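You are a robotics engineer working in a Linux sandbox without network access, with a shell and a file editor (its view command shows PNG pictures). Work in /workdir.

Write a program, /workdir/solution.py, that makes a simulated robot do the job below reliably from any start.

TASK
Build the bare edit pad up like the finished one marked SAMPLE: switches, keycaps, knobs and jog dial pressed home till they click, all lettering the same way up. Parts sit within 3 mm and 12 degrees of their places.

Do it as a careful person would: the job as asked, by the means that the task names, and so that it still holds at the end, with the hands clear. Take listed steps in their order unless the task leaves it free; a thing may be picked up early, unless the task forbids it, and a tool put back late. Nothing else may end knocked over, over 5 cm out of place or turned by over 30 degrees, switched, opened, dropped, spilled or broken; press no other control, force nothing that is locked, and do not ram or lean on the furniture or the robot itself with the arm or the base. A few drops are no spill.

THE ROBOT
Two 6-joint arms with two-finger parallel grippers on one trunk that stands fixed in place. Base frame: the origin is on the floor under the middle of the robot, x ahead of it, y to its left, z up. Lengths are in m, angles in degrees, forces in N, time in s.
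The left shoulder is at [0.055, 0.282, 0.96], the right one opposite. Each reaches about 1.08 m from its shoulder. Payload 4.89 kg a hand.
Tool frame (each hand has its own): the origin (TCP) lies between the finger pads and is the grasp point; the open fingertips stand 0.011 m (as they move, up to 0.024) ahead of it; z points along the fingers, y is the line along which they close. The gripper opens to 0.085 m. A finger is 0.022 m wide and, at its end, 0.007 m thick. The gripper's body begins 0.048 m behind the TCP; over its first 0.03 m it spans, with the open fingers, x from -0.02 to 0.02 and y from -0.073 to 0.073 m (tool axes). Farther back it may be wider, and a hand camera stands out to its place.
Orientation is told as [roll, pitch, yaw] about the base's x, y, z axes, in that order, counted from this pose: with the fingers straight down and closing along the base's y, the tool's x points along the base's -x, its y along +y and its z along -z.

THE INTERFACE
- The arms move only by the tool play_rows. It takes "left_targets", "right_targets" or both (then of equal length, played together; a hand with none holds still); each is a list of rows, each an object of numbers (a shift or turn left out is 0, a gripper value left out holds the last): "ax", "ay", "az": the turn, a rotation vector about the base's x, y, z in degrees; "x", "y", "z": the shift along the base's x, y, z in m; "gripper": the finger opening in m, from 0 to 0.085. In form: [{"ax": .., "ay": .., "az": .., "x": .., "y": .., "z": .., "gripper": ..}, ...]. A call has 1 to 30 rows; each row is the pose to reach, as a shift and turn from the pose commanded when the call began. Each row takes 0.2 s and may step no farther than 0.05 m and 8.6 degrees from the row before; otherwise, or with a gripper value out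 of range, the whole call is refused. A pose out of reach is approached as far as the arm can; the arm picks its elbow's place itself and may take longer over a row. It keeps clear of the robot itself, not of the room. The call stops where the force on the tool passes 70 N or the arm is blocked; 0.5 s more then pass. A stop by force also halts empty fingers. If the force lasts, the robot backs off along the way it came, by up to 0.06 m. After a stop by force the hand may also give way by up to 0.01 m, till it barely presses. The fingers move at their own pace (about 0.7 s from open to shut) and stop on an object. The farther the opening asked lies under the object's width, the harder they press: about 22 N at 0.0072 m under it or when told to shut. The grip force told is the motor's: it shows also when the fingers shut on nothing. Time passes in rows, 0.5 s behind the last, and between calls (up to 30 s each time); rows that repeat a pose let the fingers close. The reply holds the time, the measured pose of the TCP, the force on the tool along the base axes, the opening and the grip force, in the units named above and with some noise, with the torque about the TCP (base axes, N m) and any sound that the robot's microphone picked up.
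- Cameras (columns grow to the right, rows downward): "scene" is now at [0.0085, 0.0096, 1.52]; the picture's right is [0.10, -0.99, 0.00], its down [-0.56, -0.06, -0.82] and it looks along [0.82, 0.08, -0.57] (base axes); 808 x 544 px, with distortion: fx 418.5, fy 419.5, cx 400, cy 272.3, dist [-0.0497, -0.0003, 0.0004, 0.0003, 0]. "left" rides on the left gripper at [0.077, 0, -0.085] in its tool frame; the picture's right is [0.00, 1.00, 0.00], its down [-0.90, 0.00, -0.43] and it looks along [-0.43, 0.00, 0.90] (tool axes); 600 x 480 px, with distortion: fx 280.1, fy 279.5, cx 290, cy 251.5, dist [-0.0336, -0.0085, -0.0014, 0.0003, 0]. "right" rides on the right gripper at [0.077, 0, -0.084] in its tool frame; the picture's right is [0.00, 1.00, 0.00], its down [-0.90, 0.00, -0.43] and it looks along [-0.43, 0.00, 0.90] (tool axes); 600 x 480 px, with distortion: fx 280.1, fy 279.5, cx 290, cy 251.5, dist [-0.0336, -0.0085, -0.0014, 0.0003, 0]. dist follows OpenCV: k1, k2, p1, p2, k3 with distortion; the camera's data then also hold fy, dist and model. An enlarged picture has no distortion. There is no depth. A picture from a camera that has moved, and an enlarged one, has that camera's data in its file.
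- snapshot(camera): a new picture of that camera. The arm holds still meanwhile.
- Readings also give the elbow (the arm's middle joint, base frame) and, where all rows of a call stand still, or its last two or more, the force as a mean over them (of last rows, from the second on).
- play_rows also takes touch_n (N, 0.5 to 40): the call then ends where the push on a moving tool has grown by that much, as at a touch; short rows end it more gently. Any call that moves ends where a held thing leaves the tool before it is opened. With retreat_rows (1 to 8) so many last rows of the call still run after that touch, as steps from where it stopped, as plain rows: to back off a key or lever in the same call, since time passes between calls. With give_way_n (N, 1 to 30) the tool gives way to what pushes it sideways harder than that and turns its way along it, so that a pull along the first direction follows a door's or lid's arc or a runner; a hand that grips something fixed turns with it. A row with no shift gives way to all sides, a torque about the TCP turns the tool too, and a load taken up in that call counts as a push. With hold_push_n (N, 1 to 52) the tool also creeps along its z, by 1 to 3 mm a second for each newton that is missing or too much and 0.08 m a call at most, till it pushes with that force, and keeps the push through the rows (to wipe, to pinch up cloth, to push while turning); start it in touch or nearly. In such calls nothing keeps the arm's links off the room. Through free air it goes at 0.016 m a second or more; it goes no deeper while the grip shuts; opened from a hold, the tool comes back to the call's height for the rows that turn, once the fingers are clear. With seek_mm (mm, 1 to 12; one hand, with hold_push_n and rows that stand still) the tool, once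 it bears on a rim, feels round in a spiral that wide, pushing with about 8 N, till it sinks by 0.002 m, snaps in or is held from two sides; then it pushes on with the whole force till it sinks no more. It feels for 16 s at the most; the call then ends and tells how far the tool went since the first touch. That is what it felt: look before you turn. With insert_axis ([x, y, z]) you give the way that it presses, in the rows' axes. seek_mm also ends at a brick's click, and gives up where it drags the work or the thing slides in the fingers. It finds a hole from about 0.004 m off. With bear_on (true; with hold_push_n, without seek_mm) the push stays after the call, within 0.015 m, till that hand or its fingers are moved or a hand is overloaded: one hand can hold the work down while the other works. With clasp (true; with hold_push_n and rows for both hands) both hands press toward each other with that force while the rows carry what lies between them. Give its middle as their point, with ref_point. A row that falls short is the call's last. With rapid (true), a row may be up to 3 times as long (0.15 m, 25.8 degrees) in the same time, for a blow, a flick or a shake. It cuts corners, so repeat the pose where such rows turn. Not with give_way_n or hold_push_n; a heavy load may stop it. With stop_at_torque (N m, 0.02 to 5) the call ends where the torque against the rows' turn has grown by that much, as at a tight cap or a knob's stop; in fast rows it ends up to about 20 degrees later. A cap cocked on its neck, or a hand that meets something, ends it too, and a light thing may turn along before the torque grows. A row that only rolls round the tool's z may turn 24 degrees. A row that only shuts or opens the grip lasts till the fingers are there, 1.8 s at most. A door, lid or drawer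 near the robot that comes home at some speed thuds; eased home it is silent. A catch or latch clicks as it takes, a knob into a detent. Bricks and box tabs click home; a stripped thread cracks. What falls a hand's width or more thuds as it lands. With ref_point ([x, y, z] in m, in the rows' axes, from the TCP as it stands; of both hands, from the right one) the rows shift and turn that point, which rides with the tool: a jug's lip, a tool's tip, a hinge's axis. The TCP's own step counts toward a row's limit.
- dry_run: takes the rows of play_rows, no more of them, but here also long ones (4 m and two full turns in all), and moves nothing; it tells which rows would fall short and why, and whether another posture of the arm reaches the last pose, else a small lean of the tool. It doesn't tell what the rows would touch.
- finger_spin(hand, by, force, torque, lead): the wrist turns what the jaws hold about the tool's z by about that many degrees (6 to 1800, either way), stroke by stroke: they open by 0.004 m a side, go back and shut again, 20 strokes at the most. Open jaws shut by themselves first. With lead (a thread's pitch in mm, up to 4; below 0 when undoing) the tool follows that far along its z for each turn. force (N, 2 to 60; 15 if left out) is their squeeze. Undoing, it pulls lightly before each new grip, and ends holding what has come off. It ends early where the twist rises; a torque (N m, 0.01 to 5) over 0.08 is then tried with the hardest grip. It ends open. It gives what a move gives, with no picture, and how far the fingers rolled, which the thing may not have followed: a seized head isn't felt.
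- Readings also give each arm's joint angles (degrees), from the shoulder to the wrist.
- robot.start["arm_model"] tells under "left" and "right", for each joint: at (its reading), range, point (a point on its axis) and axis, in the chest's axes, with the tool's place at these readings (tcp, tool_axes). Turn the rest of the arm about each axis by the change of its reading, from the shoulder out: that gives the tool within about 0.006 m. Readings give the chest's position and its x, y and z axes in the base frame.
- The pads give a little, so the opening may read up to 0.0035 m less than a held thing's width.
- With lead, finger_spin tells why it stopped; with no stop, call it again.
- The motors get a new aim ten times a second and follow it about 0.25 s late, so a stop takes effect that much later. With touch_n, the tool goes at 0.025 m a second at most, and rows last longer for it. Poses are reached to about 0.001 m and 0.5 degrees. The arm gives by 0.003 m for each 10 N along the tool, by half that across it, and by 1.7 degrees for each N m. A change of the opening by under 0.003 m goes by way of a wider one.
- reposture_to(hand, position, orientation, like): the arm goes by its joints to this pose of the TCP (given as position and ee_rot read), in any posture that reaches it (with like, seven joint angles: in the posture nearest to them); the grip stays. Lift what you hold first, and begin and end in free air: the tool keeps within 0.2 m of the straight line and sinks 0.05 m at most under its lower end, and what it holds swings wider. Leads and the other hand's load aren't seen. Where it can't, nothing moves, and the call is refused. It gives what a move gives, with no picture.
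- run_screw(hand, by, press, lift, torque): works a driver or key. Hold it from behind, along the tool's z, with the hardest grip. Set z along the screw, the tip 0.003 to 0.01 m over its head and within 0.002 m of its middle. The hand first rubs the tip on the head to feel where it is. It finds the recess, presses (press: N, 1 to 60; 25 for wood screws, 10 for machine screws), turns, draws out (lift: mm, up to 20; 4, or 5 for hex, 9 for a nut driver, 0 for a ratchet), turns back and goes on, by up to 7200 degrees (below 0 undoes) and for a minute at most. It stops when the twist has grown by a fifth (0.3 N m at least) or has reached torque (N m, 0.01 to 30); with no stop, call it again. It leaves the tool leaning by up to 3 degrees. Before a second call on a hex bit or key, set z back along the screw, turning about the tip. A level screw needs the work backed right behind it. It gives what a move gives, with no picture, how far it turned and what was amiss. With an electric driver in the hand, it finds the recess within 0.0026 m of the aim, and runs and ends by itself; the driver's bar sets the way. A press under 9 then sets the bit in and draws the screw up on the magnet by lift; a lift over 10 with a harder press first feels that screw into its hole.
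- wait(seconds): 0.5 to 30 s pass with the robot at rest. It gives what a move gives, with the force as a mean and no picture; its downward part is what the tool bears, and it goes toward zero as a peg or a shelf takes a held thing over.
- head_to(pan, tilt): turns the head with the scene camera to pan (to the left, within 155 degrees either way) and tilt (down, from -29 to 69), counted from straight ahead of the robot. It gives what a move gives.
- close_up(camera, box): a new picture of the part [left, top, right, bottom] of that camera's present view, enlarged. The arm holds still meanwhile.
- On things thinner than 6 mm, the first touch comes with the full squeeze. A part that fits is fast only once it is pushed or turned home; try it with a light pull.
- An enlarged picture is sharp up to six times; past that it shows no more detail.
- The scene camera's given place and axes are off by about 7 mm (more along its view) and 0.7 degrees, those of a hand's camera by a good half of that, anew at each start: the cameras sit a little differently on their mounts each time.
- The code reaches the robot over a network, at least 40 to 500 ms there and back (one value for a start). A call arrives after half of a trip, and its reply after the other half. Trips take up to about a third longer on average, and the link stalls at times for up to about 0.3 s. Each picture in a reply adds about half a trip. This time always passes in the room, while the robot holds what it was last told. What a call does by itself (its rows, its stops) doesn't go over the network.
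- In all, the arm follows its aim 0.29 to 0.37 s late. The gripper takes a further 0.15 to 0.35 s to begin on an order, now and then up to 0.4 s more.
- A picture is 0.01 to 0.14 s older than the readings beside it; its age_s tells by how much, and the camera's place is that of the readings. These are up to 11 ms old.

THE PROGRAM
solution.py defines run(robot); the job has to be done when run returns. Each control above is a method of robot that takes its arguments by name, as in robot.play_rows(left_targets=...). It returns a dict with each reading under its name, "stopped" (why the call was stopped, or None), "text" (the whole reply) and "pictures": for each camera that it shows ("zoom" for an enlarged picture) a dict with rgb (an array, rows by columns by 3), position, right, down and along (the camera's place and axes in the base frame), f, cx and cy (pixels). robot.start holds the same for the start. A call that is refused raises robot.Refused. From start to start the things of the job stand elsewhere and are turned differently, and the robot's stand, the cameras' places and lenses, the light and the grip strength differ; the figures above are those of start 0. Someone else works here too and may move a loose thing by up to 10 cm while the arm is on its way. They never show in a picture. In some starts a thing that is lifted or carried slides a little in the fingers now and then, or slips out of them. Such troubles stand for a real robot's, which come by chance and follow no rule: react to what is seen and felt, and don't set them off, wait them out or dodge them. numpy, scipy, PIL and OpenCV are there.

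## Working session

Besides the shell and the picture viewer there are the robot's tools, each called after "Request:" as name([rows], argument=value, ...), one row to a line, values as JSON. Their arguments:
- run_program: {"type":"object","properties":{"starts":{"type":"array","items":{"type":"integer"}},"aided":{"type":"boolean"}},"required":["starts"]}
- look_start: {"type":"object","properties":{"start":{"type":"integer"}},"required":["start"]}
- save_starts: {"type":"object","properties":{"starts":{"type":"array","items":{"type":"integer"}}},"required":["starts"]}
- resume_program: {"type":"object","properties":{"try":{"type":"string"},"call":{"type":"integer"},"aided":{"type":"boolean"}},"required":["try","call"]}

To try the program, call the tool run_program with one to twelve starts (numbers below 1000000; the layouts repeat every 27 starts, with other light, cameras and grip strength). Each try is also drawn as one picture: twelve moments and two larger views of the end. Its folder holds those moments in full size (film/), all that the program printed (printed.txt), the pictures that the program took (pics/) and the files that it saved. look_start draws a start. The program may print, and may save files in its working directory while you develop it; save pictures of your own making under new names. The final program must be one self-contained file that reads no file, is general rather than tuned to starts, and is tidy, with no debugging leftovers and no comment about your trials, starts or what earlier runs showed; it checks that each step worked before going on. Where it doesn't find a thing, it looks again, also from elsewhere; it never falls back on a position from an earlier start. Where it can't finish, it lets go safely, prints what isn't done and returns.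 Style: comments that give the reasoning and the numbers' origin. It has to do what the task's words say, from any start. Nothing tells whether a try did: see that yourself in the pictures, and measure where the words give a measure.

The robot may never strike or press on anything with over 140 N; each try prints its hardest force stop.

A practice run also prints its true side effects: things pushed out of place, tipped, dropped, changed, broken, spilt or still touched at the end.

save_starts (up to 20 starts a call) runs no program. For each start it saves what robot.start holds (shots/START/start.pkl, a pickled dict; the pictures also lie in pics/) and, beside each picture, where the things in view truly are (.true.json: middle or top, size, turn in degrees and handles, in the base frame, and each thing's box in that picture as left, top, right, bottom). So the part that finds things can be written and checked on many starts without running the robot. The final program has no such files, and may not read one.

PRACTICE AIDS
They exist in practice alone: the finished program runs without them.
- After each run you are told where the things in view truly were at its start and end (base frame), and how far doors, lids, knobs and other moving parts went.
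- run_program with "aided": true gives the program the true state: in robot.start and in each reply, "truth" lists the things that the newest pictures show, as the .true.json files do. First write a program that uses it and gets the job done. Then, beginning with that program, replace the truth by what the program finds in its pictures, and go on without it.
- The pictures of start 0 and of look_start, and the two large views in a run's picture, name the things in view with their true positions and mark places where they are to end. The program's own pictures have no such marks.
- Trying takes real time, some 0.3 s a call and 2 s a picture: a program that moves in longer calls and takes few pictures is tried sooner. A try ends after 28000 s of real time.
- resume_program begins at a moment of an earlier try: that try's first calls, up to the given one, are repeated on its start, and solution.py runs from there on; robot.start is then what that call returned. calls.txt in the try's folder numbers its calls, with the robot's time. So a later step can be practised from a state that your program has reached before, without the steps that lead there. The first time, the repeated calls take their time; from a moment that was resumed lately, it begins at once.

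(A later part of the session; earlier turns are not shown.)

Request:
run_program(starts=[157,158,159,160,161,162,163,164,165,166,167,168], aided=false)

```text
start 157: the program ran to its end; ended at 996 s after 783 calls; force stops 0; side effects: none; picture: runs/032_start157/film.png
truly, at the start (base frame, m): bare edit pad middle [0.845, 0.15, 0.798], turned -90.0 degrees; key switch middle [0.886, 0.296, 0.787], turned -101.0 degrees; rec keycap middle [0.751, 0.079, 0.786], turned -32.0 degrees; key switch middle [0.774, 0.467, 0.787], turned -47.0 degrees; play keycap middle [0.789, -0.176, 0.786], turned 82.0 degrees; key switch middle [0.833, 0.453, 0.787], turned 53.0 degrees; stop keycap middle [0.745, -0.214, 0.786], turned -127.0 degrees; key switch middle [0.746, 0.538, 0.787], turned 114.0 degrees; loop keycap middle [0.949, 0.172, 0.786], turned -157.0 degrees; key switch middle [0.927, 0.261, 0.787], turned 160.0 degrees; undo keycap middle [0.775, -0.1, 0.786], turned -177.0 degrees; key switch middle [0.92, 0.452, 0.787], turned -58.0 degrees; mark keycap middle [0.76, 0.235, 0.786], turned -54.0 degrees; key switch middle [0.763, 0.188, 0.787], turned -14.0 degrees; solo keycap middle [0.727, 0.023, 0.786], turned 86.0 degrees; key switch middle [0.738, 0.348, 0.787], turned -74.0 degrees
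truly, at the end (base frame, m): bare edit pad middle [0.845, 0.15, 0.798], turned -90.0 degrees; key switch middle [0.865, 0.201, 0.807], turned 179.0 degrees; rec keycap middle [0.825, 0.224, 0.817], turned -91.0 degrees; play keycap middle [0.825, 0.201, 0.817], turned -91.0 degrees; stop keycap middle [0.825, 0.178, 0.817], turned -91.0 degrees; key switch middle [0.825, 0.224, 0.807], turned 89.0 degrees; loop keycap middle [0.825, 0.155, 0.817], turned -91.0 degrees; key switch middle [0.865, 0.178, 0.807], turned 89.0 degrees; undo keycap middle [0.865, 0.224, 0.817], turned -91.0 degrees; key switch middle [0.865, 0.155, 0.807], turned 0.0 degrees; mark keycap middle [0.865, 0.201, 0.817], turned -90.0 degrees; key switch middle [0.865, 0.224, 0.807], turned 0.0 degrees; solo keycap middle [0.865, 0.178, 0.817], turned -91.0 degrees; save keycap middle [0.865, 0.155, 0.817], turned -90.0 degrees; small pad knob middle [0.874, 0.076, 0.814], turned -69.0 degrees; small pad knob middle [0.874, 0.114, 0.814], turned 29.0 degrees
The pad is built up.

start 158: the program ran to its end; ended at 1483 s after 931 calls; force stops 0; side effects: none; picture: runs/032_start158/film.png
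truly, at the start (base frame, m): bare edit pad middle [0.895, 0.1, 0.798], turned -90.0 degrees; key switch middle [0.949, 0.235, 0.787], turned -126.0 degrees; rec keycap middle [0.804, 0.132, 0.786], turned -117.0 degrees; key switch middle [0.877, -0.046, 0.787], turned -121.0 degrees; play keycap middle [0.814, 0.171, 0.786], turned -21.0 degrees; key switch middle [0.907, 0.428, 0.787], turned -169.0 degrees; stop keycap middle [0.814, -0.314, 0.786], turned 70.0 degrees; key switch middle [0.81, -0.039, 0.787], turned -9.0 degrees; loop keycap middle [0.775, -0.067, 0.786], turned -87.0 degrees; key switch middle [0.792, 0.424, 0.787], turned -66.0 degrees; undo keycap middle [0.77, -0.218, 0.786], turned 141.0 degrees; key switch middle [0.928, 0.29, 0.787], turned 97.0 degrees; mark keycap middle [0.81, -0.152, 0.786], turned 32.0 degrees; key switch middle [0.767, 0.288, 0.787], turned 154.0 degrees; solo keycap middle [0.819, -0.072, 0.786], turned -91.0 degrees; key switch middle [0.988, -0.002, 0.787], turned -23.0 degrees
truly, at the end (base frame, m): bare edit pad middle [0.895, 0.1, 0.798], turned -90.0 degrees; key switch middle [0.915, 0.105, 0.807], turned 180.0 degrees; rec keycap middle [0.875, 0.174, 0.817], turned -89.0 degrees; key switch middle [0.915, 0.174, 0.807], turned -90.0 degrees; play keycap middle [0.875, 0.151, 0.817], turned -90.0 degrees; stop keycap middle [0.875, 0.128, 0.817], turned -90.0 degrees; loop keycap middle [0.875, 0.105, 0.817], turned -90.0 degrees; undo keycap middle [0.915, 0.174, 0.817], turned -90.0 degrees; key switch middle [0.915, 0.128, 0.807], turned 0.0 degrees; mark keycap middle [0.915, 0.151, 0.817], turned -90.0 degrees; key switch middle [0.875, 0.105, 0.807], turned 91.0 degrees; solo keycap middle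 [0.915, 0.128, 0.817], turned -90.0 degrees; key switch middle [0.915, 0.151, 0.807], turned -90.0 degrees; save keycap middle [0.915, 0.105, 0.817], turned -90.0 degrees; small pad knob middle [0.924, 0.064, 0.814], turned -145.0 degrees; small pad knob middle [0.924, 0.026, 0.814], turned -3.0 degrees
The pad is built up.

start 159: the program ran to its end; ended at 1224 s after 860 calls; force stops 0; side effects: none; picture: runs/032_start159/film.png
truly, at the start (base frame, m): bare edit pad middle [0.845, 0.05, 0.798], turned -90.0 degrees; key switch middle [0.914, 0.404, 0.787], turned -8.0 degrees; rec keycap middle [0.714, 0.015, 0.786], turned 92.0 degrees; key switch middle [0.908, 0.215, 0.787], turned 150.0 degrees; play keycap middle [0.763, 0.003, 0.786], turned 105.0 degrees; key switch middle [0.752, 0.041, 0.787], turned 103.0 degrees; stop keycap middle [0.749, -0.155, 0.786], turned 32.0 degrees; key switch middle [0.77, 0.084, 0.787], turned -8.0 degrees; loop keycap middle [0.737, -0.061, 0.786], turned -133.0 degrees; key switch middle [0.889, 0.272, 0.787], turned -120.0 degrees; undo keycap middle [0.792, -0.261, 0.786], turned 104.0 degrees; key switch middle [0.945, 0.136, 0.787], turned -57.0 degrees; mark keycap middle [0.803, -0.21, 0.786], turned 95.0 degrees; key switch middle [0.924, -0.034, 0.787], turned -158.0 degrees; solo keycap middle [0.727, 0.101, 0.786], turned -171.0 degrees; key switch middle [0.715, 0.148, 0.787], turned -4.0 degrees
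truly, at the end (base frame, m): bare edit pad middle [0.844, 0.05, 0.798], turned -90.0 degrees; rec keycap middle [0.824, 0.124, 0.817], turned -90.0 degrees; play keycap middle [0.824, 0.101, 0.817], turned -90.0 degrees; key switch middle [0.864, 0.124, 0.807], turned 90.0 degrees; stop keycap middle [0.824, 0.078, 0.817], turned -90.0 degrees; key switch middle [0.824, 0.078, 0.807], turned -90.0 degrees; loop keycap middle [0.824, 0.055, 0.817], turned -90.0 degrees; key switch middle [0.864, 0.055, 0.807], turned -180.0 degrees; undo keycap middle [0.864, 0.124, 0.817], turned -90.0 degrees; key switch middle [0.864, 0.078, 0.807], turned 0.0 degrees; mark keycap middle [0.864, 0.101, 0.817], turned -90.0 degrees; key switch middle [0.824, 0.124, 0.807], turned -180.0 degrees; solo keycap middle [0.864, 0.078, 0.817], turned -90.0 degrees; key switch middle [0.824, 0.055, 0.807], turned -90.0 degrees; save keycap middle [0.864, 0.055, 0.817], turned -90.0 degrees; small pad knob middle [0.874, -0.024, 0.814], turned 158.0 degrees
The pad is built up.

start 160: the program ran to its end; ended at 1317 s after 865 calls; force stops 0; side effects: none; picture: runs/032_start160/film.png
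truly, at the start (base frame, m): bare edit pad middle [0.814, 0.095, 0.798], turned -177.0 degrees; key switch middle [0.902, 0.323, 0.787], turned -168.0 degrees; rec keycap middle [0.798, -0.062, 0.786], turned -89.0 degrees; key switch middle [0.852, 0.402, 0.787], turned -127.0 degrees; play keycap middle [0.817, -0.006, 0.786], turned 163.0 degrees; key switch middle [0.721, 0.32, 0.787], turned 43.0 degrees; stop keycap middle [0.778, -0.22, 0.786], turned -77.0 degrees; key switch middle [0.744, -0.126, 0.787], turned 27.0 degrees; loop keycap middle [0.819, -0.11, 0.786], turned -73.0 degrees; key switch middle [0.721, 0.229, 0.787], turned 63.0 degrees; undo keycap middle [0.716, -0.024, 0.786], turned 179.0 degrees; key switch middle [0.878, 0.181, 0.787], turned 126.0 degrees; mark keycap middle [0.933, -0.355, 0.786], turned -16.0 degrees; key switch middle [0.759, -0.007, 0.787], turned -84.0 degrees; solo keycap middle [0.93, 0.01, 0.786], turned 171.0 degrees; key switch middle [0.863, -0.009, 0.787], turned 52.0 degrees
truly, at the end (base frame, m): bare edit pad middle [0.813, 0.095, 0.798], turned -177.0 degrees; key switch middle [0.817, 0.115, 0.807], turned -177.0 degrees; rec keycap middle [0.886, 0.119, 0.817], turned -176.0 degrees; key switch middle [0.863, 0.118, 0.807], turned -176.0 degrees; play keycap middle [0.863, 0.118, 0.817], turned -176.0 degrees; key switch middle [0.842, 0.077, 0.807], turned 93.0 degrees; stop keycap middle [0.84, 0.117, 0.817], turned -176.0 degrees; loop keycap middle [0.817, 0.115, 0.817], turned -177.0 degrees; key switch middle [0.819, 0.075, 0.807], turned 93.0 degrees; undo keycap middle [0.888, 0.079, 0.817], turned -177.0 degrees; key switch middle [0.865, 0.078, 0.807], turned 94.0 degrees; mark keycap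 middle [0.865, 0.078, 0.817], turned -177.0 degrees; solo keycap middle [0.842, 0.077, 0.817], turned -177.0 degrees; key switch middle [0.888, 0.079, 0.807], turned 93.0 degrees; save keycap middle [0.819, 0.075, 0.817], turned -177.0 degrees; small pad knob middle [0.779, 0.064, 0.814], turned 133.0 degrees
switch: it is no longer where it was; trying again
orange keycap: the hand was stopped on its way down; trying again
orange keycap: the hand was stopped on its way down; trying again
orange keycap: the hand was stopped on its way down; trying again
The pad is built up.

start 161: the program ran to its end; ended at 1593 s after 1135 calls; force stops 0; side effects: none; picture: runs/032_start161/film.png
truly, at the start (base frame, m): bare edit pad middle [0.895, 0.1, 0.798], turned -90.0 degrees; key switch middle [0.994, 0.171, 0.787], turned -119.0 degrees; rec keycap middle [0.896, -0.029, 0.786], turned -117.0 degrees; key switch middle [0.804, 0.203, 0.787], turned 34.0 degrees; play keycap middle [0.832, -0.046, 0.786], turned -69.0 degrees; key switch middle [0.802, 0.163, 0.787], turned 151.0 degrees; stop keycap middle [0.798, 0.03, 0.786], turned 67.0 degrees; key switch middle [0.982, 0.061, 0.787], turned -171.0 degrees; loop keycap middle [0.805, 0.08, 0.786], turned -128.0 degrees; key switch middle [0.784, 0.493, 0.787], turned -44.0 degrees; undo keycap middle [0.83, -0.182, 0.786], turned 168.0 degrees; key switch middle [0.784, 0.407, 0.787], turned 50.0 degrees; mark keycap middle [0.825, -0.278, 0.786], turned 134.0 degrees; key switch middle [0.869, 0.471, 0.787], turned 109.0 degrees; solo keycap middle [0.811, -0.091, 0.786], turned -168.0 degrees; key switch middle [0.896, 0.408, 0.787], turned 93.0 degrees
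truly, at the end (base frame, m): bare edit pad middle [0.894, 0.1, 0.798], turned -90.0 degrees; key switch middle [0.914, 0.128, 0.807], turned -1.0 degrees; rec keycap middle [0.874, 0.174, 0.817], turned -90.0 degrees; key switch middle [0.914, 0.105, 0.807], turned 90.0 degrees; play keycap middle [0.874, 0.151, 0.817], turned -90.0 degrees; stop keycap middle [0.874, 0.128, 0.817], turned -90.0 degrees; key switch middle [0.914, 0.151, 0.807], turned -91.0 degrees; loop keycap middle [0.874, 0.105, 0.817], turned -90.0 degrees; undo keycap middle [0.914, 0.174, 0.817], turned -90.0 degrees; mark keycap middle [0.914, 0.151, 0.817], turned -91.0 degrees; solo keycap middle [0.914, 0.128, 0.817], turned -90.0 degrees; key switch middle [0.874, 0.105, 0.807], turned -91.0 degrees; save keycap middle [0.914, 0.105, 0.817], turned -90.0 degrees; small pad knob middle [0.923, 0.026, 0.814], turned -68.0 degrees; small pad knob middle [0.923, 0.064, 0.814], turned 149.0 degrees; jog dial middle [0.877, 0.045, 0.814], turned -177.0 degrees
switch: the hand was stopped on its way down; trying again
switch: it is no longer where it was; trying again
switch: the hand was stopped on its way down; trying again
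The pad is built up.

start 162: the program ran to its end; ended at 966 s after 756 calls; force stops 0; side effects: none; picture: runs/032_start162/film.png
truly, at the start (base frame, m): bare edit pad middle [0.795, 0.15, 0.798], turned -90.0 degrees; key switch middle [0.829, 0.489, 0.787], turned -5.0 degrees; rec keycap middle [0.679, 0.133, 0.786], turned 155.0 degrees; key switch middle [0.835, 0.379, 0.787], turned 89.0 degrees; play keycap middle [0.693, -0.094, 0.786], turned 108.0 degrees; key switch middle [0.699, 0.108, 0.787], turned 127.0 degrees; stop keycap middle [0.762, -0.159, 0.786], turned 39.0 degrees; key switch middle [0.684, 0.231, 0.787], turned -164.0 degrees; loop keycap middle [0.706, -0.017, 0.786], turned -3.0 degrees; key switch middle [0.865, 0.505, 0.787], turned -91.0 degrees; undo keycap middle [0.897, 0.077, 0.786], turned -148.0 degrees; key switch middle [0.834, 0.44, 0.787], turned -120.0 degrees; mark keycap middle [0.882, 0.121, 0.786], turned -71.0 degrees; key switch middle [0.698, 0.038, 0.787], turned -173.0 degrees; solo keycap middle [0.669, -0.046, 0.786], turned 162.0 degrees; key switch middle [0.68, 0.176, 0.787], turned 45.0 degrees
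truly, at the end (base frame, m): bare edit pad middle [0.795, 0.15, 0.798], turned -90.0 degrees; key switch middle [0.775, 0.224, 0.807], turned 1.0 degrees; rec keycap middle [0.775, 0.224, 0.817], turned -90.0 degrees; play keycap middle [0.775, 0.201, 0.817], turned -89.0 degrees; stop keycap middle [0.775, 0.178, 0.817], turned -90.0 degrees; loop keycap middle [0.775, 0.155, 0.817], turned -89.0 degrees; undo keycap middle [0.815, 0.224, 0.817], turned -90.0 degrees; mark keycap middle [0.815, 0.201, 0.817], turned -90.0 degrees; solo keycap middle [0.815, 0.178, 0.817], turned -90.0 degrees; key switch middle [0.815, 0.224, 0.807], turned 91.0 degrees; save keycap middle [0.815, 0.155, 0.817], turned -89.0 degrees; small pad knob middle [0.824, 0.076, 0.814], turned 82.0 degrees; small pad knob middle [0.824, 0.114, 0.814], turned 57.0 degrees; jog dial middle [0.778, 0.095, 0.814], turned -104.0 degrees; a two piano key middle [0.536, -0.567, 0.67], turned to -0.0 degrees (shut 0.0, open 3.0); g two piano key middle [0.536, -0.542, 0.67], turned to -0.0 degrees (shut 0.0, open 3.0)
truly, parts that move: a two piano key turns from 0 (shut) to 3 (open) degrees: -0 at the start, -0 to -0 on the way, -0 at the end; g two piano key turns from 0 (shut) to 3 (open) degrees: -0 at the start, -0 to -0 on the way, -0 at the end
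switch: it is no longer where it was; trying again
green keycap: it has slid in the fingers; trying again
The pad is built up.

start 163: the program ran to its end; ended at 1058 s after 746 calls; force stops 0; side effects: none; picture: runs/032_start163/film.png
truly, at the start (base frame, m): bare edit pad middle [0.795, 0.1, 0.798], turned -90.0 degrees; key switch middle [0.71, 0.091, 0.787], turned -81.0 degrees; rec keycap middle [0.688, 0.199, 0.786], turned -14.0 degrees; key switch middle [0.715, 0.143, 0.787], turned 170.0 degrees; play keycap middle [0.717, -0.074, 0.786], turned -14.0 degrees; key switch middle [0.692, 0.259, 0.787], turned 11.0 degrees; stop keycap middle [0.771, -0.058, 0.786], turned 27.0 degrees; key switch middle [0.678, 0.391, 0.787], turned 29.0 degrees; loop keycap middle [0.69, -0.03, 0.786], turned -77.0 degrees; key switch middle [0.661, 0.097, 0.787], turned -129.0 degrees; undo keycap middle [0.751, -0.247, 0.786], turned 97.0 degrees; key switch middle [0.874, 0.17, 0.787], turned -152.0 degrees; mark keycap middle [0.716, 0.011, 0.786], turned 123.0 degrees; key switch middle [0.865, 0.351, 0.787], turned 93.0 degrees; solo keycap middle [0.693, 0.048, 0.786], turned -91.0 degrees; key switch middle [0.746, 0.469, 0.787], turned -166.0 degrees
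truly, at the end (base frame, m): bare edit pad middle [0.795, 0.1, 0.798], turned -90.0 degrees; key switch middle [0.815, 0.151, 0.807], turned 0.0 degrees; rec keycap middle [0.775, 0.174, 0.817], turned -89.0 degrees; key switch middle [0.815, 0.174, 0.807], turned 180.0 degrees; play keycap middle [0.775, 0.151, 0.817], turned -90.0 degrees; key switch middle [0.775, 0.105, 0.807], turned -90.0 degrees; stop keycap middle [0.775, 0.128, 0.817], turned -90.0 degrees; key switch middle [0.815, 0.128, 0.807], turned 0.0 degrees; loop keycap middle [0.775, 0.105, 0.817], turned -90.0 degrees; undo keycap middle [0.815, 0.174, 0.817], turned -90.0 degrees; mark keycap middle [0.815, 0.151, 0.817], turned -90.0 degrees; key switch middle [0.815, 0.105, 0.807], turned 0.0 degrees; solo keycap middle [0.815, 0.128, 0.817], turned -90.0 degrees; key switch middle [0.775, 0.174, 0.807], turned 180.0 degrees; save keycap middle [0.815, 0.105, 0.817], turned -90.0 degrees; small pad knob middle [0.824, 0.064, 0.814], turned -105.0 degrees
The pad is built up.

start 164: the program ran to its end; ended at 1250 s after 890 calls; force stops 1, the hardest at 70 N; side effects: none; picture: runs/032_start164/film.png
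truly, at the start (base frame, m): bare edit pad middle [0.795, 0.0, 0.798], turned -90.0 degrees; key switch middle [0.756, 0.119, 0.788], turned 13.0 degrees; rec keycap middle [0.746, -0.157, 0.786], turned -84.0 degrees; key switch middle [0.685, 0.066, 0.787], turned -51.0 degrees; play keycap middle [0.792, -0.429, 0.786], turned 119.0 degrees; key switch middle [0.679, 0.113, 0.787], turned 7.0 degrees; stop keycap middle [0.69, -0.31, 0.786], turned 156.0 degrees; key switch middle [0.67, 0.257, 0.787], turned -91.0 degrees; loop keycap middle [0.695, -0.149, 0.786], turned -147.0 degrees; key switch middle [0.878, -0.018, 0.787], turned -56.0 degrees; undo keycap middle [0.741, -0.341, 0.786], turned 57.0 degrees; key switch middle [0.881, 0.366, 0.787], turned -37.0 degrees; mark keycap middle [0.706, -0.075, 0.786], turned 120.0 degrees; key switch middle [0.884, 0.226, 0.787], turned 43.0 degrees; solo keycap middle [0.719, -0.2, 0.786], turned -77.0 degrees; key switch middle [0.825, 0.283, 0.787], turned -3.0 degrees
truly, at the end (base frame, m): bare edit pad middle [0.794, 0.0, 0.798], turned -90.0 degrees; key switch middle [0.774, 0.005, 0.807], turned 179.0 degrees; rec keycap middle [0.775, 0.074, 0.817], turned -91.0 degrees; key switch middle [0.815, 0.074, 0.807], turned -91.0 degrees; play keycap middle [0.775, 0.051, 0.817], turned -91.0 degrees; key switch middle [0.815, 0.051, 0.807], turned 89.0 degrees; stop keycap middle [0.775, 0.028, 0.817], turned -91.0 degrees; key switch middle [0.814, 0.005, 0.807], turned 180.0 degrees; loop keycap middle [0.774, 0.005, 0.817], turned -92.0 degrees; key switch middle [0.775, 0.028, 0.807], turned -1.0 degrees; undo keycap middle [0.815, 0.074, 0.817], turned -91.0 degrees; key switch middle [0.775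, 0.051, 0.807], turned -91.0 degrees; mark keycap middle [0.815, 0.051, 0.817], turned -91.0 degrees; key switch middle [0.815, 0.028, 0.807], turned 0.0 degrees; solo keycap middle [0.815, 0.028, 0.817], turned -90.0 degrees; key switch middle [0.775, 0.074, 0.807], turned -1.0 degrees
black keycap: it has slid in the fingers; trying again
yellow keycap: it has slid in the fingers; trying again
The pad is built up.

start 165: the program ran to its end; ended at 1119 s after 843 calls; force stops 0; side effects: none; picture: runs/032_start165/film.png
truly, at the start (base frame, m): bare edit pad middle [0.895, 0.2, 0.798], turned -90.0 degrees; key switch middle [0.786, 0.513, 0.787], turned -167.0 degrees; rec keycap middle [0.984, 0.224, 0.786], turned 61.0 degrees; key switch middle [0.976, 0.522, 0.787], turned -121.0 degrees; play keycap middle [0.829, 0.015, 0.786], turned 125.0 degrees; key switch middle [0.778, 0.151, 0.787], turned 29.0 degrees; stop keycap middle [0.838, -0.074, 0.786], turned -148.0 degrees; key switch middle [0.939, 0.373, 0.787], turned -118.0 degrees; loop keycap middle [0.78, 0.014, 0.786], turned -36.0 degrees; key switch middle [0.906, 0.323, 0.787], turned -165.0 degrees; undo keycap middle [0.769, -0.027, 0.786], turned 78.0 degrees; key switch middle [0.926, 0.414, 0.787], turned 180.0 degrees; mark keycap middle [0.887, -0.167, 0.786], turned 50.0 degrees; key switch middle [0.773, 0.437, 0.787], turned 36.0 degrees; solo keycap middle [0.816, 0.153, 0.786], turned -158.0 degrees; key switch middle [0.974, 0.338, 0.787], turned 176.0 degrees
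truly, at the end (base frame, m): bare edit pad middle [0.894, 0.2, 0.798], turned -90.0 degrees; rec keycap middle [0.874, 0.274, 0.817], turned -90.0 degrees; key switch middle [0.874, 0.274, 0.807], turned -180.0 degrees; play keycap middle [0.874, 0.251, 0.817], turned -90.0 degrees; stop keycap middle [0.874, 0.228, 0.817], turned -90.0 degrees; loop keycap middle [0.874, 0.205, 0.817], turned -90.0 degrees; undo keycap middle [0.914, 0.274, 0.817], turned -90.0 degrees; mark keycap middle [0.914, 0.251, 0.817], turned -89.0 degrees; solo keycap middle [0.914, 0.228, 0.817], turned -90.0 degrees; key switch middle [0.914, 0.274, 0.807], turned -180.0 degrees; save keycap middle [0.914, 0.205, 0.817], turned -90.0 degrees; small pad knob middle [0.924, 0.164, 0.814], turned -161.0 degrees; small pad knob middle [0.924, 0.126, 0.814], turned -12.0 degrees; jog dial middle [0.878, 0.145, 0.814], turned 76.0 degrees; b two piano key middle [0.637, -0.542, 0.67], turned to -0.0 degrees (shut 0.0, open 3.0); c three piano key middle [0.638, -0.561, 0.67], turned to -0.0 degrees (shut 0.0, open 3.0)
truly, parts that move: b two piano key turns from 0 (shut) to 3 (open) degrees: -0 at the start, -0 to -0 on the way, -0 at the end; c three piano key turns from 0 (shut) to 3 (open) degrees: -0 at the start, -0 to -0 on the way, -0 at the end
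switch: it is no longer where it was; trying again
The pad is built up.

start 166: the program ran to its end; ended at 1611 s after 1036 calls; force stops 0; side effects: none; picture: runs/032_start166/film.png
truly, at the start (base frame, m): bare edit pad middle [0.845, 0.05, 0.798], turned -90.0 degrees; key switch middle [0.763, 0.01, 0.787], turned 78.0 degrees; rec keycap middle [0.935, 0.018, 0.786], turned 0.0 degrees; key switch middle [0.928, 0.127, 0.787], turned 33.0 degrees; play keycap middle [0.925, -0.027, 0.786], turned -137.0 degrees; key switch middle [0.718, 0.065, 0.787], turned 32.0 degrees; stop keycap middle [0.796, -0.27, 0.786], turned 174.0 degrees; key switch middle [0.937, 0.418, 0.787], turned -150.0 degrees; loop keycap middle [0.924, 0.181, 0.786], turned 33.0 degrees; key switch middle [0.769, 0.147, 0.787], turned 138.0 degrees; undo keycap middle [0.936, -0.371, 0.786], turned -16.0 degrees; key switch middle [0.828, 0.398, 0.787], turned 88.0 degrees; mark keycap middle [0.766, 0.068, 0.786], turned 133.0 degrees; key switch middle [0.892, 0.247, 0.787], turned -105.0 degrees; solo keycap middle [0.738, 0.119, 0.786], turned 75.0 degrees; key switch middle [0.769, -0.065, 0.787], turned 168.0 degrees
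truly, at the end (base frame, m): bare edit pad middle [0.844, 0.05, 0.798], turned -90.0 degrees; key switch middle [0.864, 0.124, 0.807], turned 89.0 degrees; rec keycap middle [0.824, 0.124, 0.817], turned -91.0 degrees; key switch middle [0.864, 0.055, 0.807], turned -1.0 degrees; play keycap middle [0.824, 0.101, 0.817], turned -91.0 degrees; key switch middle [0.824, 0.055, 0.807], turned -1.0 degrees; stop keycap middle [0.824, 0.078, 0.817], turned -90.0 degrees; key switch middle [0.824, 0.124, 0.807], turned 179.0 degrees; loop keycap middle [0.824, 0.055, 0.817], turned -91.0 degrees; undo keycap middle [0.864, 0.124, 0.817], turned -90.0 degrees; key switch middle [0.824, 0.078, 0.807], turned -1.0 degrees; mark keycap middle [0.864, 0.101, 0.817], turned -91.0 degrees; key switch middle [0.864, 0.078, 0.807], turned -91.0 degrees; solo keycap middle [0.864, 0.078, 0.817], turned -91.0 degrees; save keycap middle [0.864, 0.055, 0.817], turned -91.0 degrees; small pad knob middle [0.873, -0.024, 0.814], turned 124.0 degrees
switch: the fingers didn't close on its sides; trying again
switch: the fingers didn't close on its sides; trying again
switch: the fingers didn't close on its sides; trying again
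switch: the fingers didn't close on its sides; trying again
blue keycap: it is no longer where it was; trying again
The pad is built up.

start 167: the program ran to its end; ended at 1165 s after 752 calls; force stops 0; side effects: none; picture: runs/032_start167/film.png
truly, at the start (base frame, m): bare edit pad middle [0.845, 0.1, 0.798], turned -90.0 degrees; key switch middle [0.76, 0.196, 0.787], turned -84.0 degrees; rec keycap middle [0.807, -0.075, 0.786], turned -166.0 degrees; key switch middle [0.756, 0.062, 0.787], turned -38.0 degrees; play keycap middle [0.79, -0.21, 0.786], turned 146.0 degrees; key switch middle [0.917, 0.297, 0.787], turned 14.0 degrees; stop keycap middle [0.75, 0.019, 0.786], turned -132.0 degrees; key switch middle [0.947, -0.008, 0.787], turned 142.0 degrees; loop keycap middle [0.767, -0.033, 0.786], turned -138.0 degrees; key switch middle [0.842, 0.404, 0.787], turned 63.0 degrees; undo keycap middle [0.743, -0.215, 0.786], turned -173.0 degrees; key switch middle [0.885, 0.294, 0.787], turned 176.0 degrees; mark keycap middle [0.957, 0.118, 0.786], turned 162.0 degrees; key switch middle [0.735, 0.416, 0.787], turned 173.0 degrees; solo keycap middle [0.716, -0.024, 0.786], turned 30.0 degrees; key switch middle [0.905, 0.238, 0.787], turned -19.0 degrees
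truly, at the end (base frame, m): bare edit pad middle [0.844, 0.1, 0.798], turned -90.0 degrees; key switch middle [0.864, 0.151, 0.807], turned -90.0 degrees; rec keycap middle [0.824, 0.174, 0.817], turned -90.0 degrees; key switch middle [0.864, 0.174, 0.807], turned 1.0 degrees; play keycap middle [0.824, 0.151, 0.817], turned -90.0 degrees; stop keycap middle [0.824, 0.128, 0.817], turned -90.0 degrees; key switch middle [0.864, 0.105, 0.807], turned -90.0 degrees; loop keycap middle [0.824, 0.105, 0.817], turned -90.0 degrees; undo keycap middle [0.864, 0.174, 0.817], turned -90.0 degrees; mark keycap middle [0.864, 0.151, 0.817], turned -90.0 degrees; solo keycap middle [0.864, 0.128, 0.817], turned -90.0 degrees; key switch middle [0.864, 0.128, 0.807], turned -90.0 degrees; save keycap middle [0.864, 0.105, 0.817], turned -90.0 degrees; small pad knob middle [0.874, 0.064, 0.814], turned -121.0 degrees; small pad knob middle [0.874, 0.026, 0.814], turned 4.0 degrees; jog dial middle [0.828, 0.045, 0.814], turned -133.0 degrees
The pad is built up.

start 168: the program ran to its end; ended at 1164 s after 824 calls; force stops 0; side effects: none; picture: runs/032_start168/film.png
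truly, at the start (base frame, m): bare edit pad middle [0.795, 0.1, 0.798], turned -90.0 degrees; key switch middle [0.891, 0.414, 0.787], turned -104.0 degrees; rec keycap middle [0.711, -0.073, 0.786], turned 83.0 degrees; key switch middle [0.695, 0.261, 0.787], turned -16.0 degrees; play keycap middle [0.871, -0.01, 0.786], turned -85.0 degrees; key switch middle [0.888, 0.131, 0.787], turned 6.0 degrees; stop keycap middle [0.667, -0.042, 0.786], turned 32.0 degrees; key switch middle [0.676, 0.211, 0.787], turned 179.0 degrees; loop keycap middle [0.694, 0.008, 0.786], turned -7.0 degrees; key switch middle [0.857, 0.23, 0.787], turned -53.0 degrees; undo keycap middle [0.817, 0.235, 0.786], turned -39.0 degrees; key switch middle [0.697, 0.418, 0.787], turned -10.0 degrees; mark keycap middle [0.732, -0.155, 0.786], turned -36.0 degrees; key switch middle [0.755, -0.049, 0.787], turned 76.0 degrees; solo keycap middle [0.669, -0.082, 0.786], turned 87.0 degrees; key switch middle [0.716, 0.195, 0.787], turned 61.0 degrees
truly, at the end (base frame, m): bare edit pad middle [0.795, 0.1, 0.798], turned -90.0 degrees; rec keycap middle [0.775, 0.174, 0.817], turned -90.0 degrees; key switch middle [0.775, 0.105, 0.807], turned -90.0 degrees; play keycap middle [0.775, 0.151, 0.817], turned -90.0 degrees; key switch middle [0.815, 0.128, 0.807], turned 90.0 degrees; stop keycap middle [0.775, 0.128, 0.817], turned -90.0 degrees; loop keycap middle [0.775, 0.105, 0.817], turned -90.0 degrees; key switch middle [0.775, 0.174, 0.807], turned -90.0 degrees; undo keycap middle [0.815, 0.174, 0.817], turned -90.0 degrees; key switch middle [0.815, 0.105, 0.807], turned -90.0 degrees; mark keycap middle [0.815, 0.151, 0.817], turned -90.0 degrees; key switch middle [0.815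, 0.174, 0.807], turned 90.0 degrees; solo keycap middle [0.815, 0.128, 0.817], turned -91.0 degrees; key switch middle [0.815, 0.151, 0.807], turned 90.0 degrees; save keycap middle [0.815, 0.105, 0.817], turned -91.0 degrees; small pad knob middle [0.824, 0.026, 0.814], turned 168.0 degrees
The pad is built up.
```

```bash
cd /workdir && cat dev/tend.py && python dev/tend.py 032; head -5 runs/032_start164/calls.txt; grep -n -i -E "force|stop" runs/032_start164/calls.txt | grep -v -i "sank" | cut -c1-260 | head -30
```

```text
exec(open('/workdir/dev/load.py').read())
# last wide picture of the finished pad in each run
ims=[]
for d in sorted(glob.glob(f'/workdir/runs/{sys.argv[1]}*')):
    fs=sorted(glob.glob(d+'/pics/*.png'),key=lambda f:int(f.split('/')[-1].split('_')[0]))
    f=[f for f in fs if f.endswith(('left.png','right.png'))][-1]
    im=cv2.imread(f)[...,::-1].copy()
    cv2.putText(im,d.split('/')[-1]+' '+f.split('/')[-1],(5,20),0,.6,(0,255,255),2)
    ims.append(cv2.resize(im,None,fx=.75,fy=.75,interpolation=cv2.INTER_AREA))
sheet(ims,4)
1 2.8 s play_rows
2 4.8 s play_rows
3 5.9 s head_to
4 6.1 s snapshot
5 6.3 s close_up
```

View /workdir/pics/a.png

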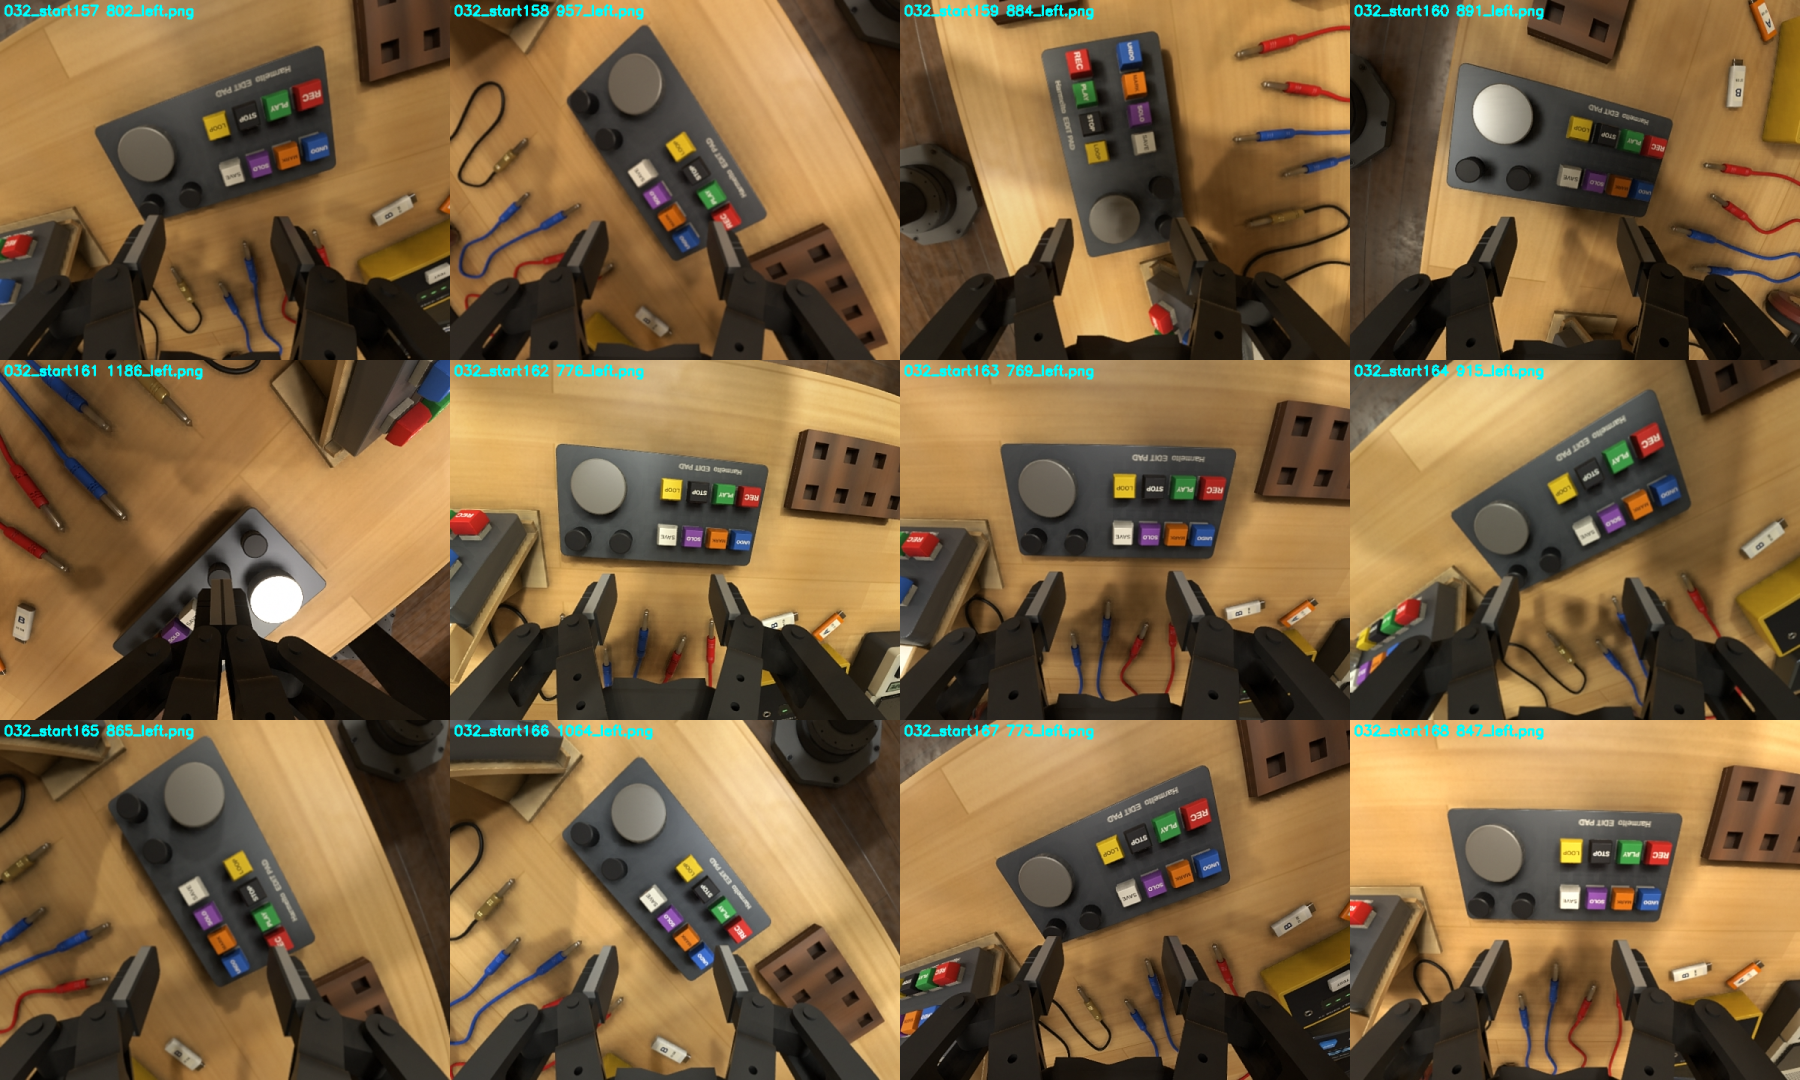

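```bash
cd /workdir && ls runs/032_start164; awk '{$1="";$2="";$3="";print}' runs/032_start164/calls.txt | sort | uniq -c; cat runs/032_start164/printed.txt; cat dev/mont.py; sed -n 50,135p runs/032_start164/calls.txt | awk '{printf "%s %s %s | ", $1,$2,substr($4,1,5)}'; ls -d runs/*_start{2,29,56,110,137}; for r in runs/*_start{2,29,137}; do echo $r; grep -h -E "force|MISHAP" $r/log.txt | cut -c1-150; done
```

```text
calls.txt
film
film.png
pics
printed.txt
solution.py
    166    close_up
      4    head_to
    452    play_rows
     96    snapshot
    172    wait
black keycap: it has slid in the fingers; trying again
yellow keycap: it has slid in the fingers; trying again
The pad is built up.
"""montage: run, from, to, [filter], [cols]"""
import sys, glob, os, cv2, numpy as np
run, a, b = sys.argv[1], int(sys.argv[2]), int(sys.argv[3])
flt = sys.argv[4] if len(sys.argv) > 4 else ''
cols = int(sys.argv[5]) if len(sys.argv) > 5 else 10
fs = sorted([f for f in glob.glob('/workdir/runs/%s/pics/*.png' % run) if a <= int(os.path.basename(f).split('_')[0]) <= b and flt in f], key=lambda f: int(os.path.basename(f).split('_')[0]))
w = 1900 // cols; h = w * 4 // 5
ims = []
for f in fs:
    im = cv2.resize(cv2.imread(f), (w, h), interpolation=cv2.INTER_AREA)
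    cv2.putText(im, os.path.basename(f).split('_')[0], (2, 14), 0, .5, (255, 255, 0), 1); ims.append(im)
while len(ims) % cols: ims.append(ims[0] * 0)
cv2.imwrite('/workdir/pics/a.png', np.vstack([np.hstack(ims[i:i + cols]) for i in range(0, len(ims), cols)])); print(len(fs))
50 74.3 close | 51 75.5 close | 52 76.0 close | 53 76.5 close | 54 77.1 close | 55 81.5 play_ | 56 82.7 wait | 57 82.8 snaps | 58 83.2 close | 59 86.1 play_ | 60 87.2 wait | 61 87.3 snaps | 62 87.8 close | 63 93.2 play_ | 64 94.4 wait | 65 94.5 close | 66 96.2 play_ | 67 97.2 play_ | 68 98.2 play_ | 69 99.1 play_ | 70 100.5 play_ | 71 101.5 play_ | 72 103.1 play_ | 73 104.1 play_ | 74 107.1 play_ | 75 108.2 wait | 76 108.4 snaps | 77 111.1 play_ | 78 112.0 play_ | 79 113.0 play_ | 80 114.0 play_ | 81 115.2 wait | 82 115.3 close | 83 116.5 play_ | 84 117.5 play_ | 85 119.7 play_ | 86 121.1 play_ | 87 122.1 play_ | 88 123.2 wait | 89 123.4 close | 90 125.6 play_ | 91 126.8 wait | 92 126.9 snaps | 93 127.3 close | 94 129.9 play_ | 95 131.1 wait | 96 131.2 snaps | 97 131.7 close | 98 137.9 play_ | 99 139.0 wait | 100 139.2 close | 101 140.8 play_ | 102 141.8 play_ | 103 143.2 play_ | 104 144.8 play_ | 105 145.8 play_ | 106 148.8 play_ | 107 150.0 wait | 108 150.1 snaps | 109 152.7 play_ | 110 153.7 play_ | 111 154.7 play_ | 112 155.8 wait | 113 156.0 close | 114 157.1 play_ | 115 159.4 play_ | 116 160.8 play_ | 117 162.0 play_ | 118 163.1 wait | 119 163.3 close | 120 165.6 play_ | 121 166.7 wait | 122 166.8 snaps | 123 167.3 close | 124 169.5 play_ | 125 170.6 wait | 126 170.8 snaps | 127 171.1 close | 128 178.5 play_ | 129 179.6 wait | 130 179.8 close | 131 181.7 play_ | 132 183.1 play_ | 133 184.7 play_ | 134 185.6 play_ | 135 189.1 play_ | runs/015_start2
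runs/016_start2
runs/023_start137
runs/015_start2
  95   140 MISHAP it is no longer where it was
 342   503    ! play_rows stopped in row 1 (left hand): the force on the tool changed by as much []
 342   503 MISHAP the fingers met something
 357   525    ! play_rows stopped in row 1 (left hand): the force on the tool changed by as much []
 357   525 MISHAP the fingers met something
 374   548    ! play_rows stopped in row 1 (left hand): the force on the tool changed by as much []
 374   548 MISHAP the fingers met something
 391   574    ! play_rows stopped in row 1 (left hand): the force on the tool changed by as much []
 391   574 MISHAP the fingers met something
 406   595    ! play_rows stopped in row 1 (left hand): the force on the tool changed by as much []
 406   595 MISHAP the fingers met something
 421   616    ! play_rows stopped in row 1 (left hand): the force on the tool changed by as much []
 421   616 MISHAP the fingers met something
 436   638    ! play_rows stopped in row 1 (left hand): the force on the tool changed by as much []
 436   638 MISHAP the fingers met something
 453   662    ! play_rows stopped in row 1 (left hand): the force on the tool changed by as much []
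 453   662 MISHAP the fingers met something
 468   683    ! play_rows stopped in row 1 (left hand): the force on the tool changed by as much []
 468   683 MISHAP the fingers met something
 484   706    ! play_rows stopped in row 1 (left hand): the force on the tool changed by as much []
 484   706 MISHAP the fingers met something
 884  1282    ! play_rows stopped in row 1 (left hand): the force on the tool changed by as much []
 884  1282 MISHAP the fingers met something
 899  1303    ! play_rows stopped in row 1 (left hand): the force on the tool changed by as much []
 899  1303 MISHAP the fingers met something
 916  1331    ! play_rows stopped in row 1 (left hand): the force on the tool changed by as much []
 916  1331 MISHAP the fingers met something
 933  1356    ! play_rows stopped in row 1 (left hand): the force on the tool changed by as much []
 933  1356 MISHAP the fingers met something
 949  1380    ! play_rows stopped in row 1 (left hand): the force on the tool changed by as much []
 949  1380 MISHAP the fingers met something
 964  1402    ! play_rows stopped in row 1 (left hand): the force on the tool changed by as much []
 964  1402 MISHAP the fingers met something
 978  1422    ! play_rows stopped in row 1 (left hand): the force on the tool changed by as much []
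 978  1422 MISHAP the fingers met something
 994  1449    ! play_rows stopped in row 1 (left hand): the force on the tool changed by as much []
 994  1449 MISHAP the fingers met something
1011  1475    ! play_rows stopped in row 1 (left hand): the force on the tool changed by as much []
1011  1475 MISHAP the fingers met something
1027  1497    ! play_rows stopped in row 1 (left hand): the force on the tool changed by as much []
1027  1497 MISHAP the fingers met something
1084  1577    ! play_rows stopped in row 1 (left hand): the force on the tool changed by as much []
1084  1577 MISHAP the fingers met something
1116  1628    ! play_rows stopped in row 1 (left hand): the force on the tool changed by as much []
1116  1628 MISHAP the fingers met something
1132  1654    ! play_rows stopped in row 1 (left hand): the force on the tool changed by as much []
1132  1654 MISHAP the fingers met something
1148  1681    ! play_rows stopped in row 1 (left hand): the force on the tool changed by as much []
1148  1681 MISHAP the fingers met something
1165  1704    ! play_rows stopped in row 1 (left hand): the force on the tool changed by as much []
1165  1704 MISHAP the fingers met something
1180  1729    ! play_rows stopped in row 1 (left hand): the force on the tool changed by as much []
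1180  1729 MISHAP the fingers met something
1195  1755    ! play_rows stopped in row 1 (left hand): the force on the tool changed by as much []
1195  1755 MISHAP the fingers met something
1228  1809    ! play_rows stopped in row 1 (left hand): the force on the tool changed by as much []
1228  1809 MISHAP the fingers met something
1244  1836    ! play_rows stopped in row 1 (left hand): the force on the tool changed by as much []
1244  1836 MISHAP the fingers met something
1261  1861    ! play_rows stopped in row 1 (left hand): the force on the tool changed by as much []
1261  1861 MISHAP the fingers met something
1303  1911    ! play_rows stopped in row 10 (left hand): the force on the tool changed by as muc []
runs/016_start2
 317   480    ! play_rows stopped in row 1 (right hand): the force on the tool changed by as muc []
runs/*_start29
runs/023_start137
 314   443    ! play_rows stopped in row 5 (right hand): the force on the tool changed by as muc []ls: cannot access 'runs/*_start29': No such file or directory
ls: cannot access 'runs/*_start56': No such file or directory
ls: cannot access 'runs/*_start110': No such file or directory
grep: runs/*_start29/log.txt: No such file or directory
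```

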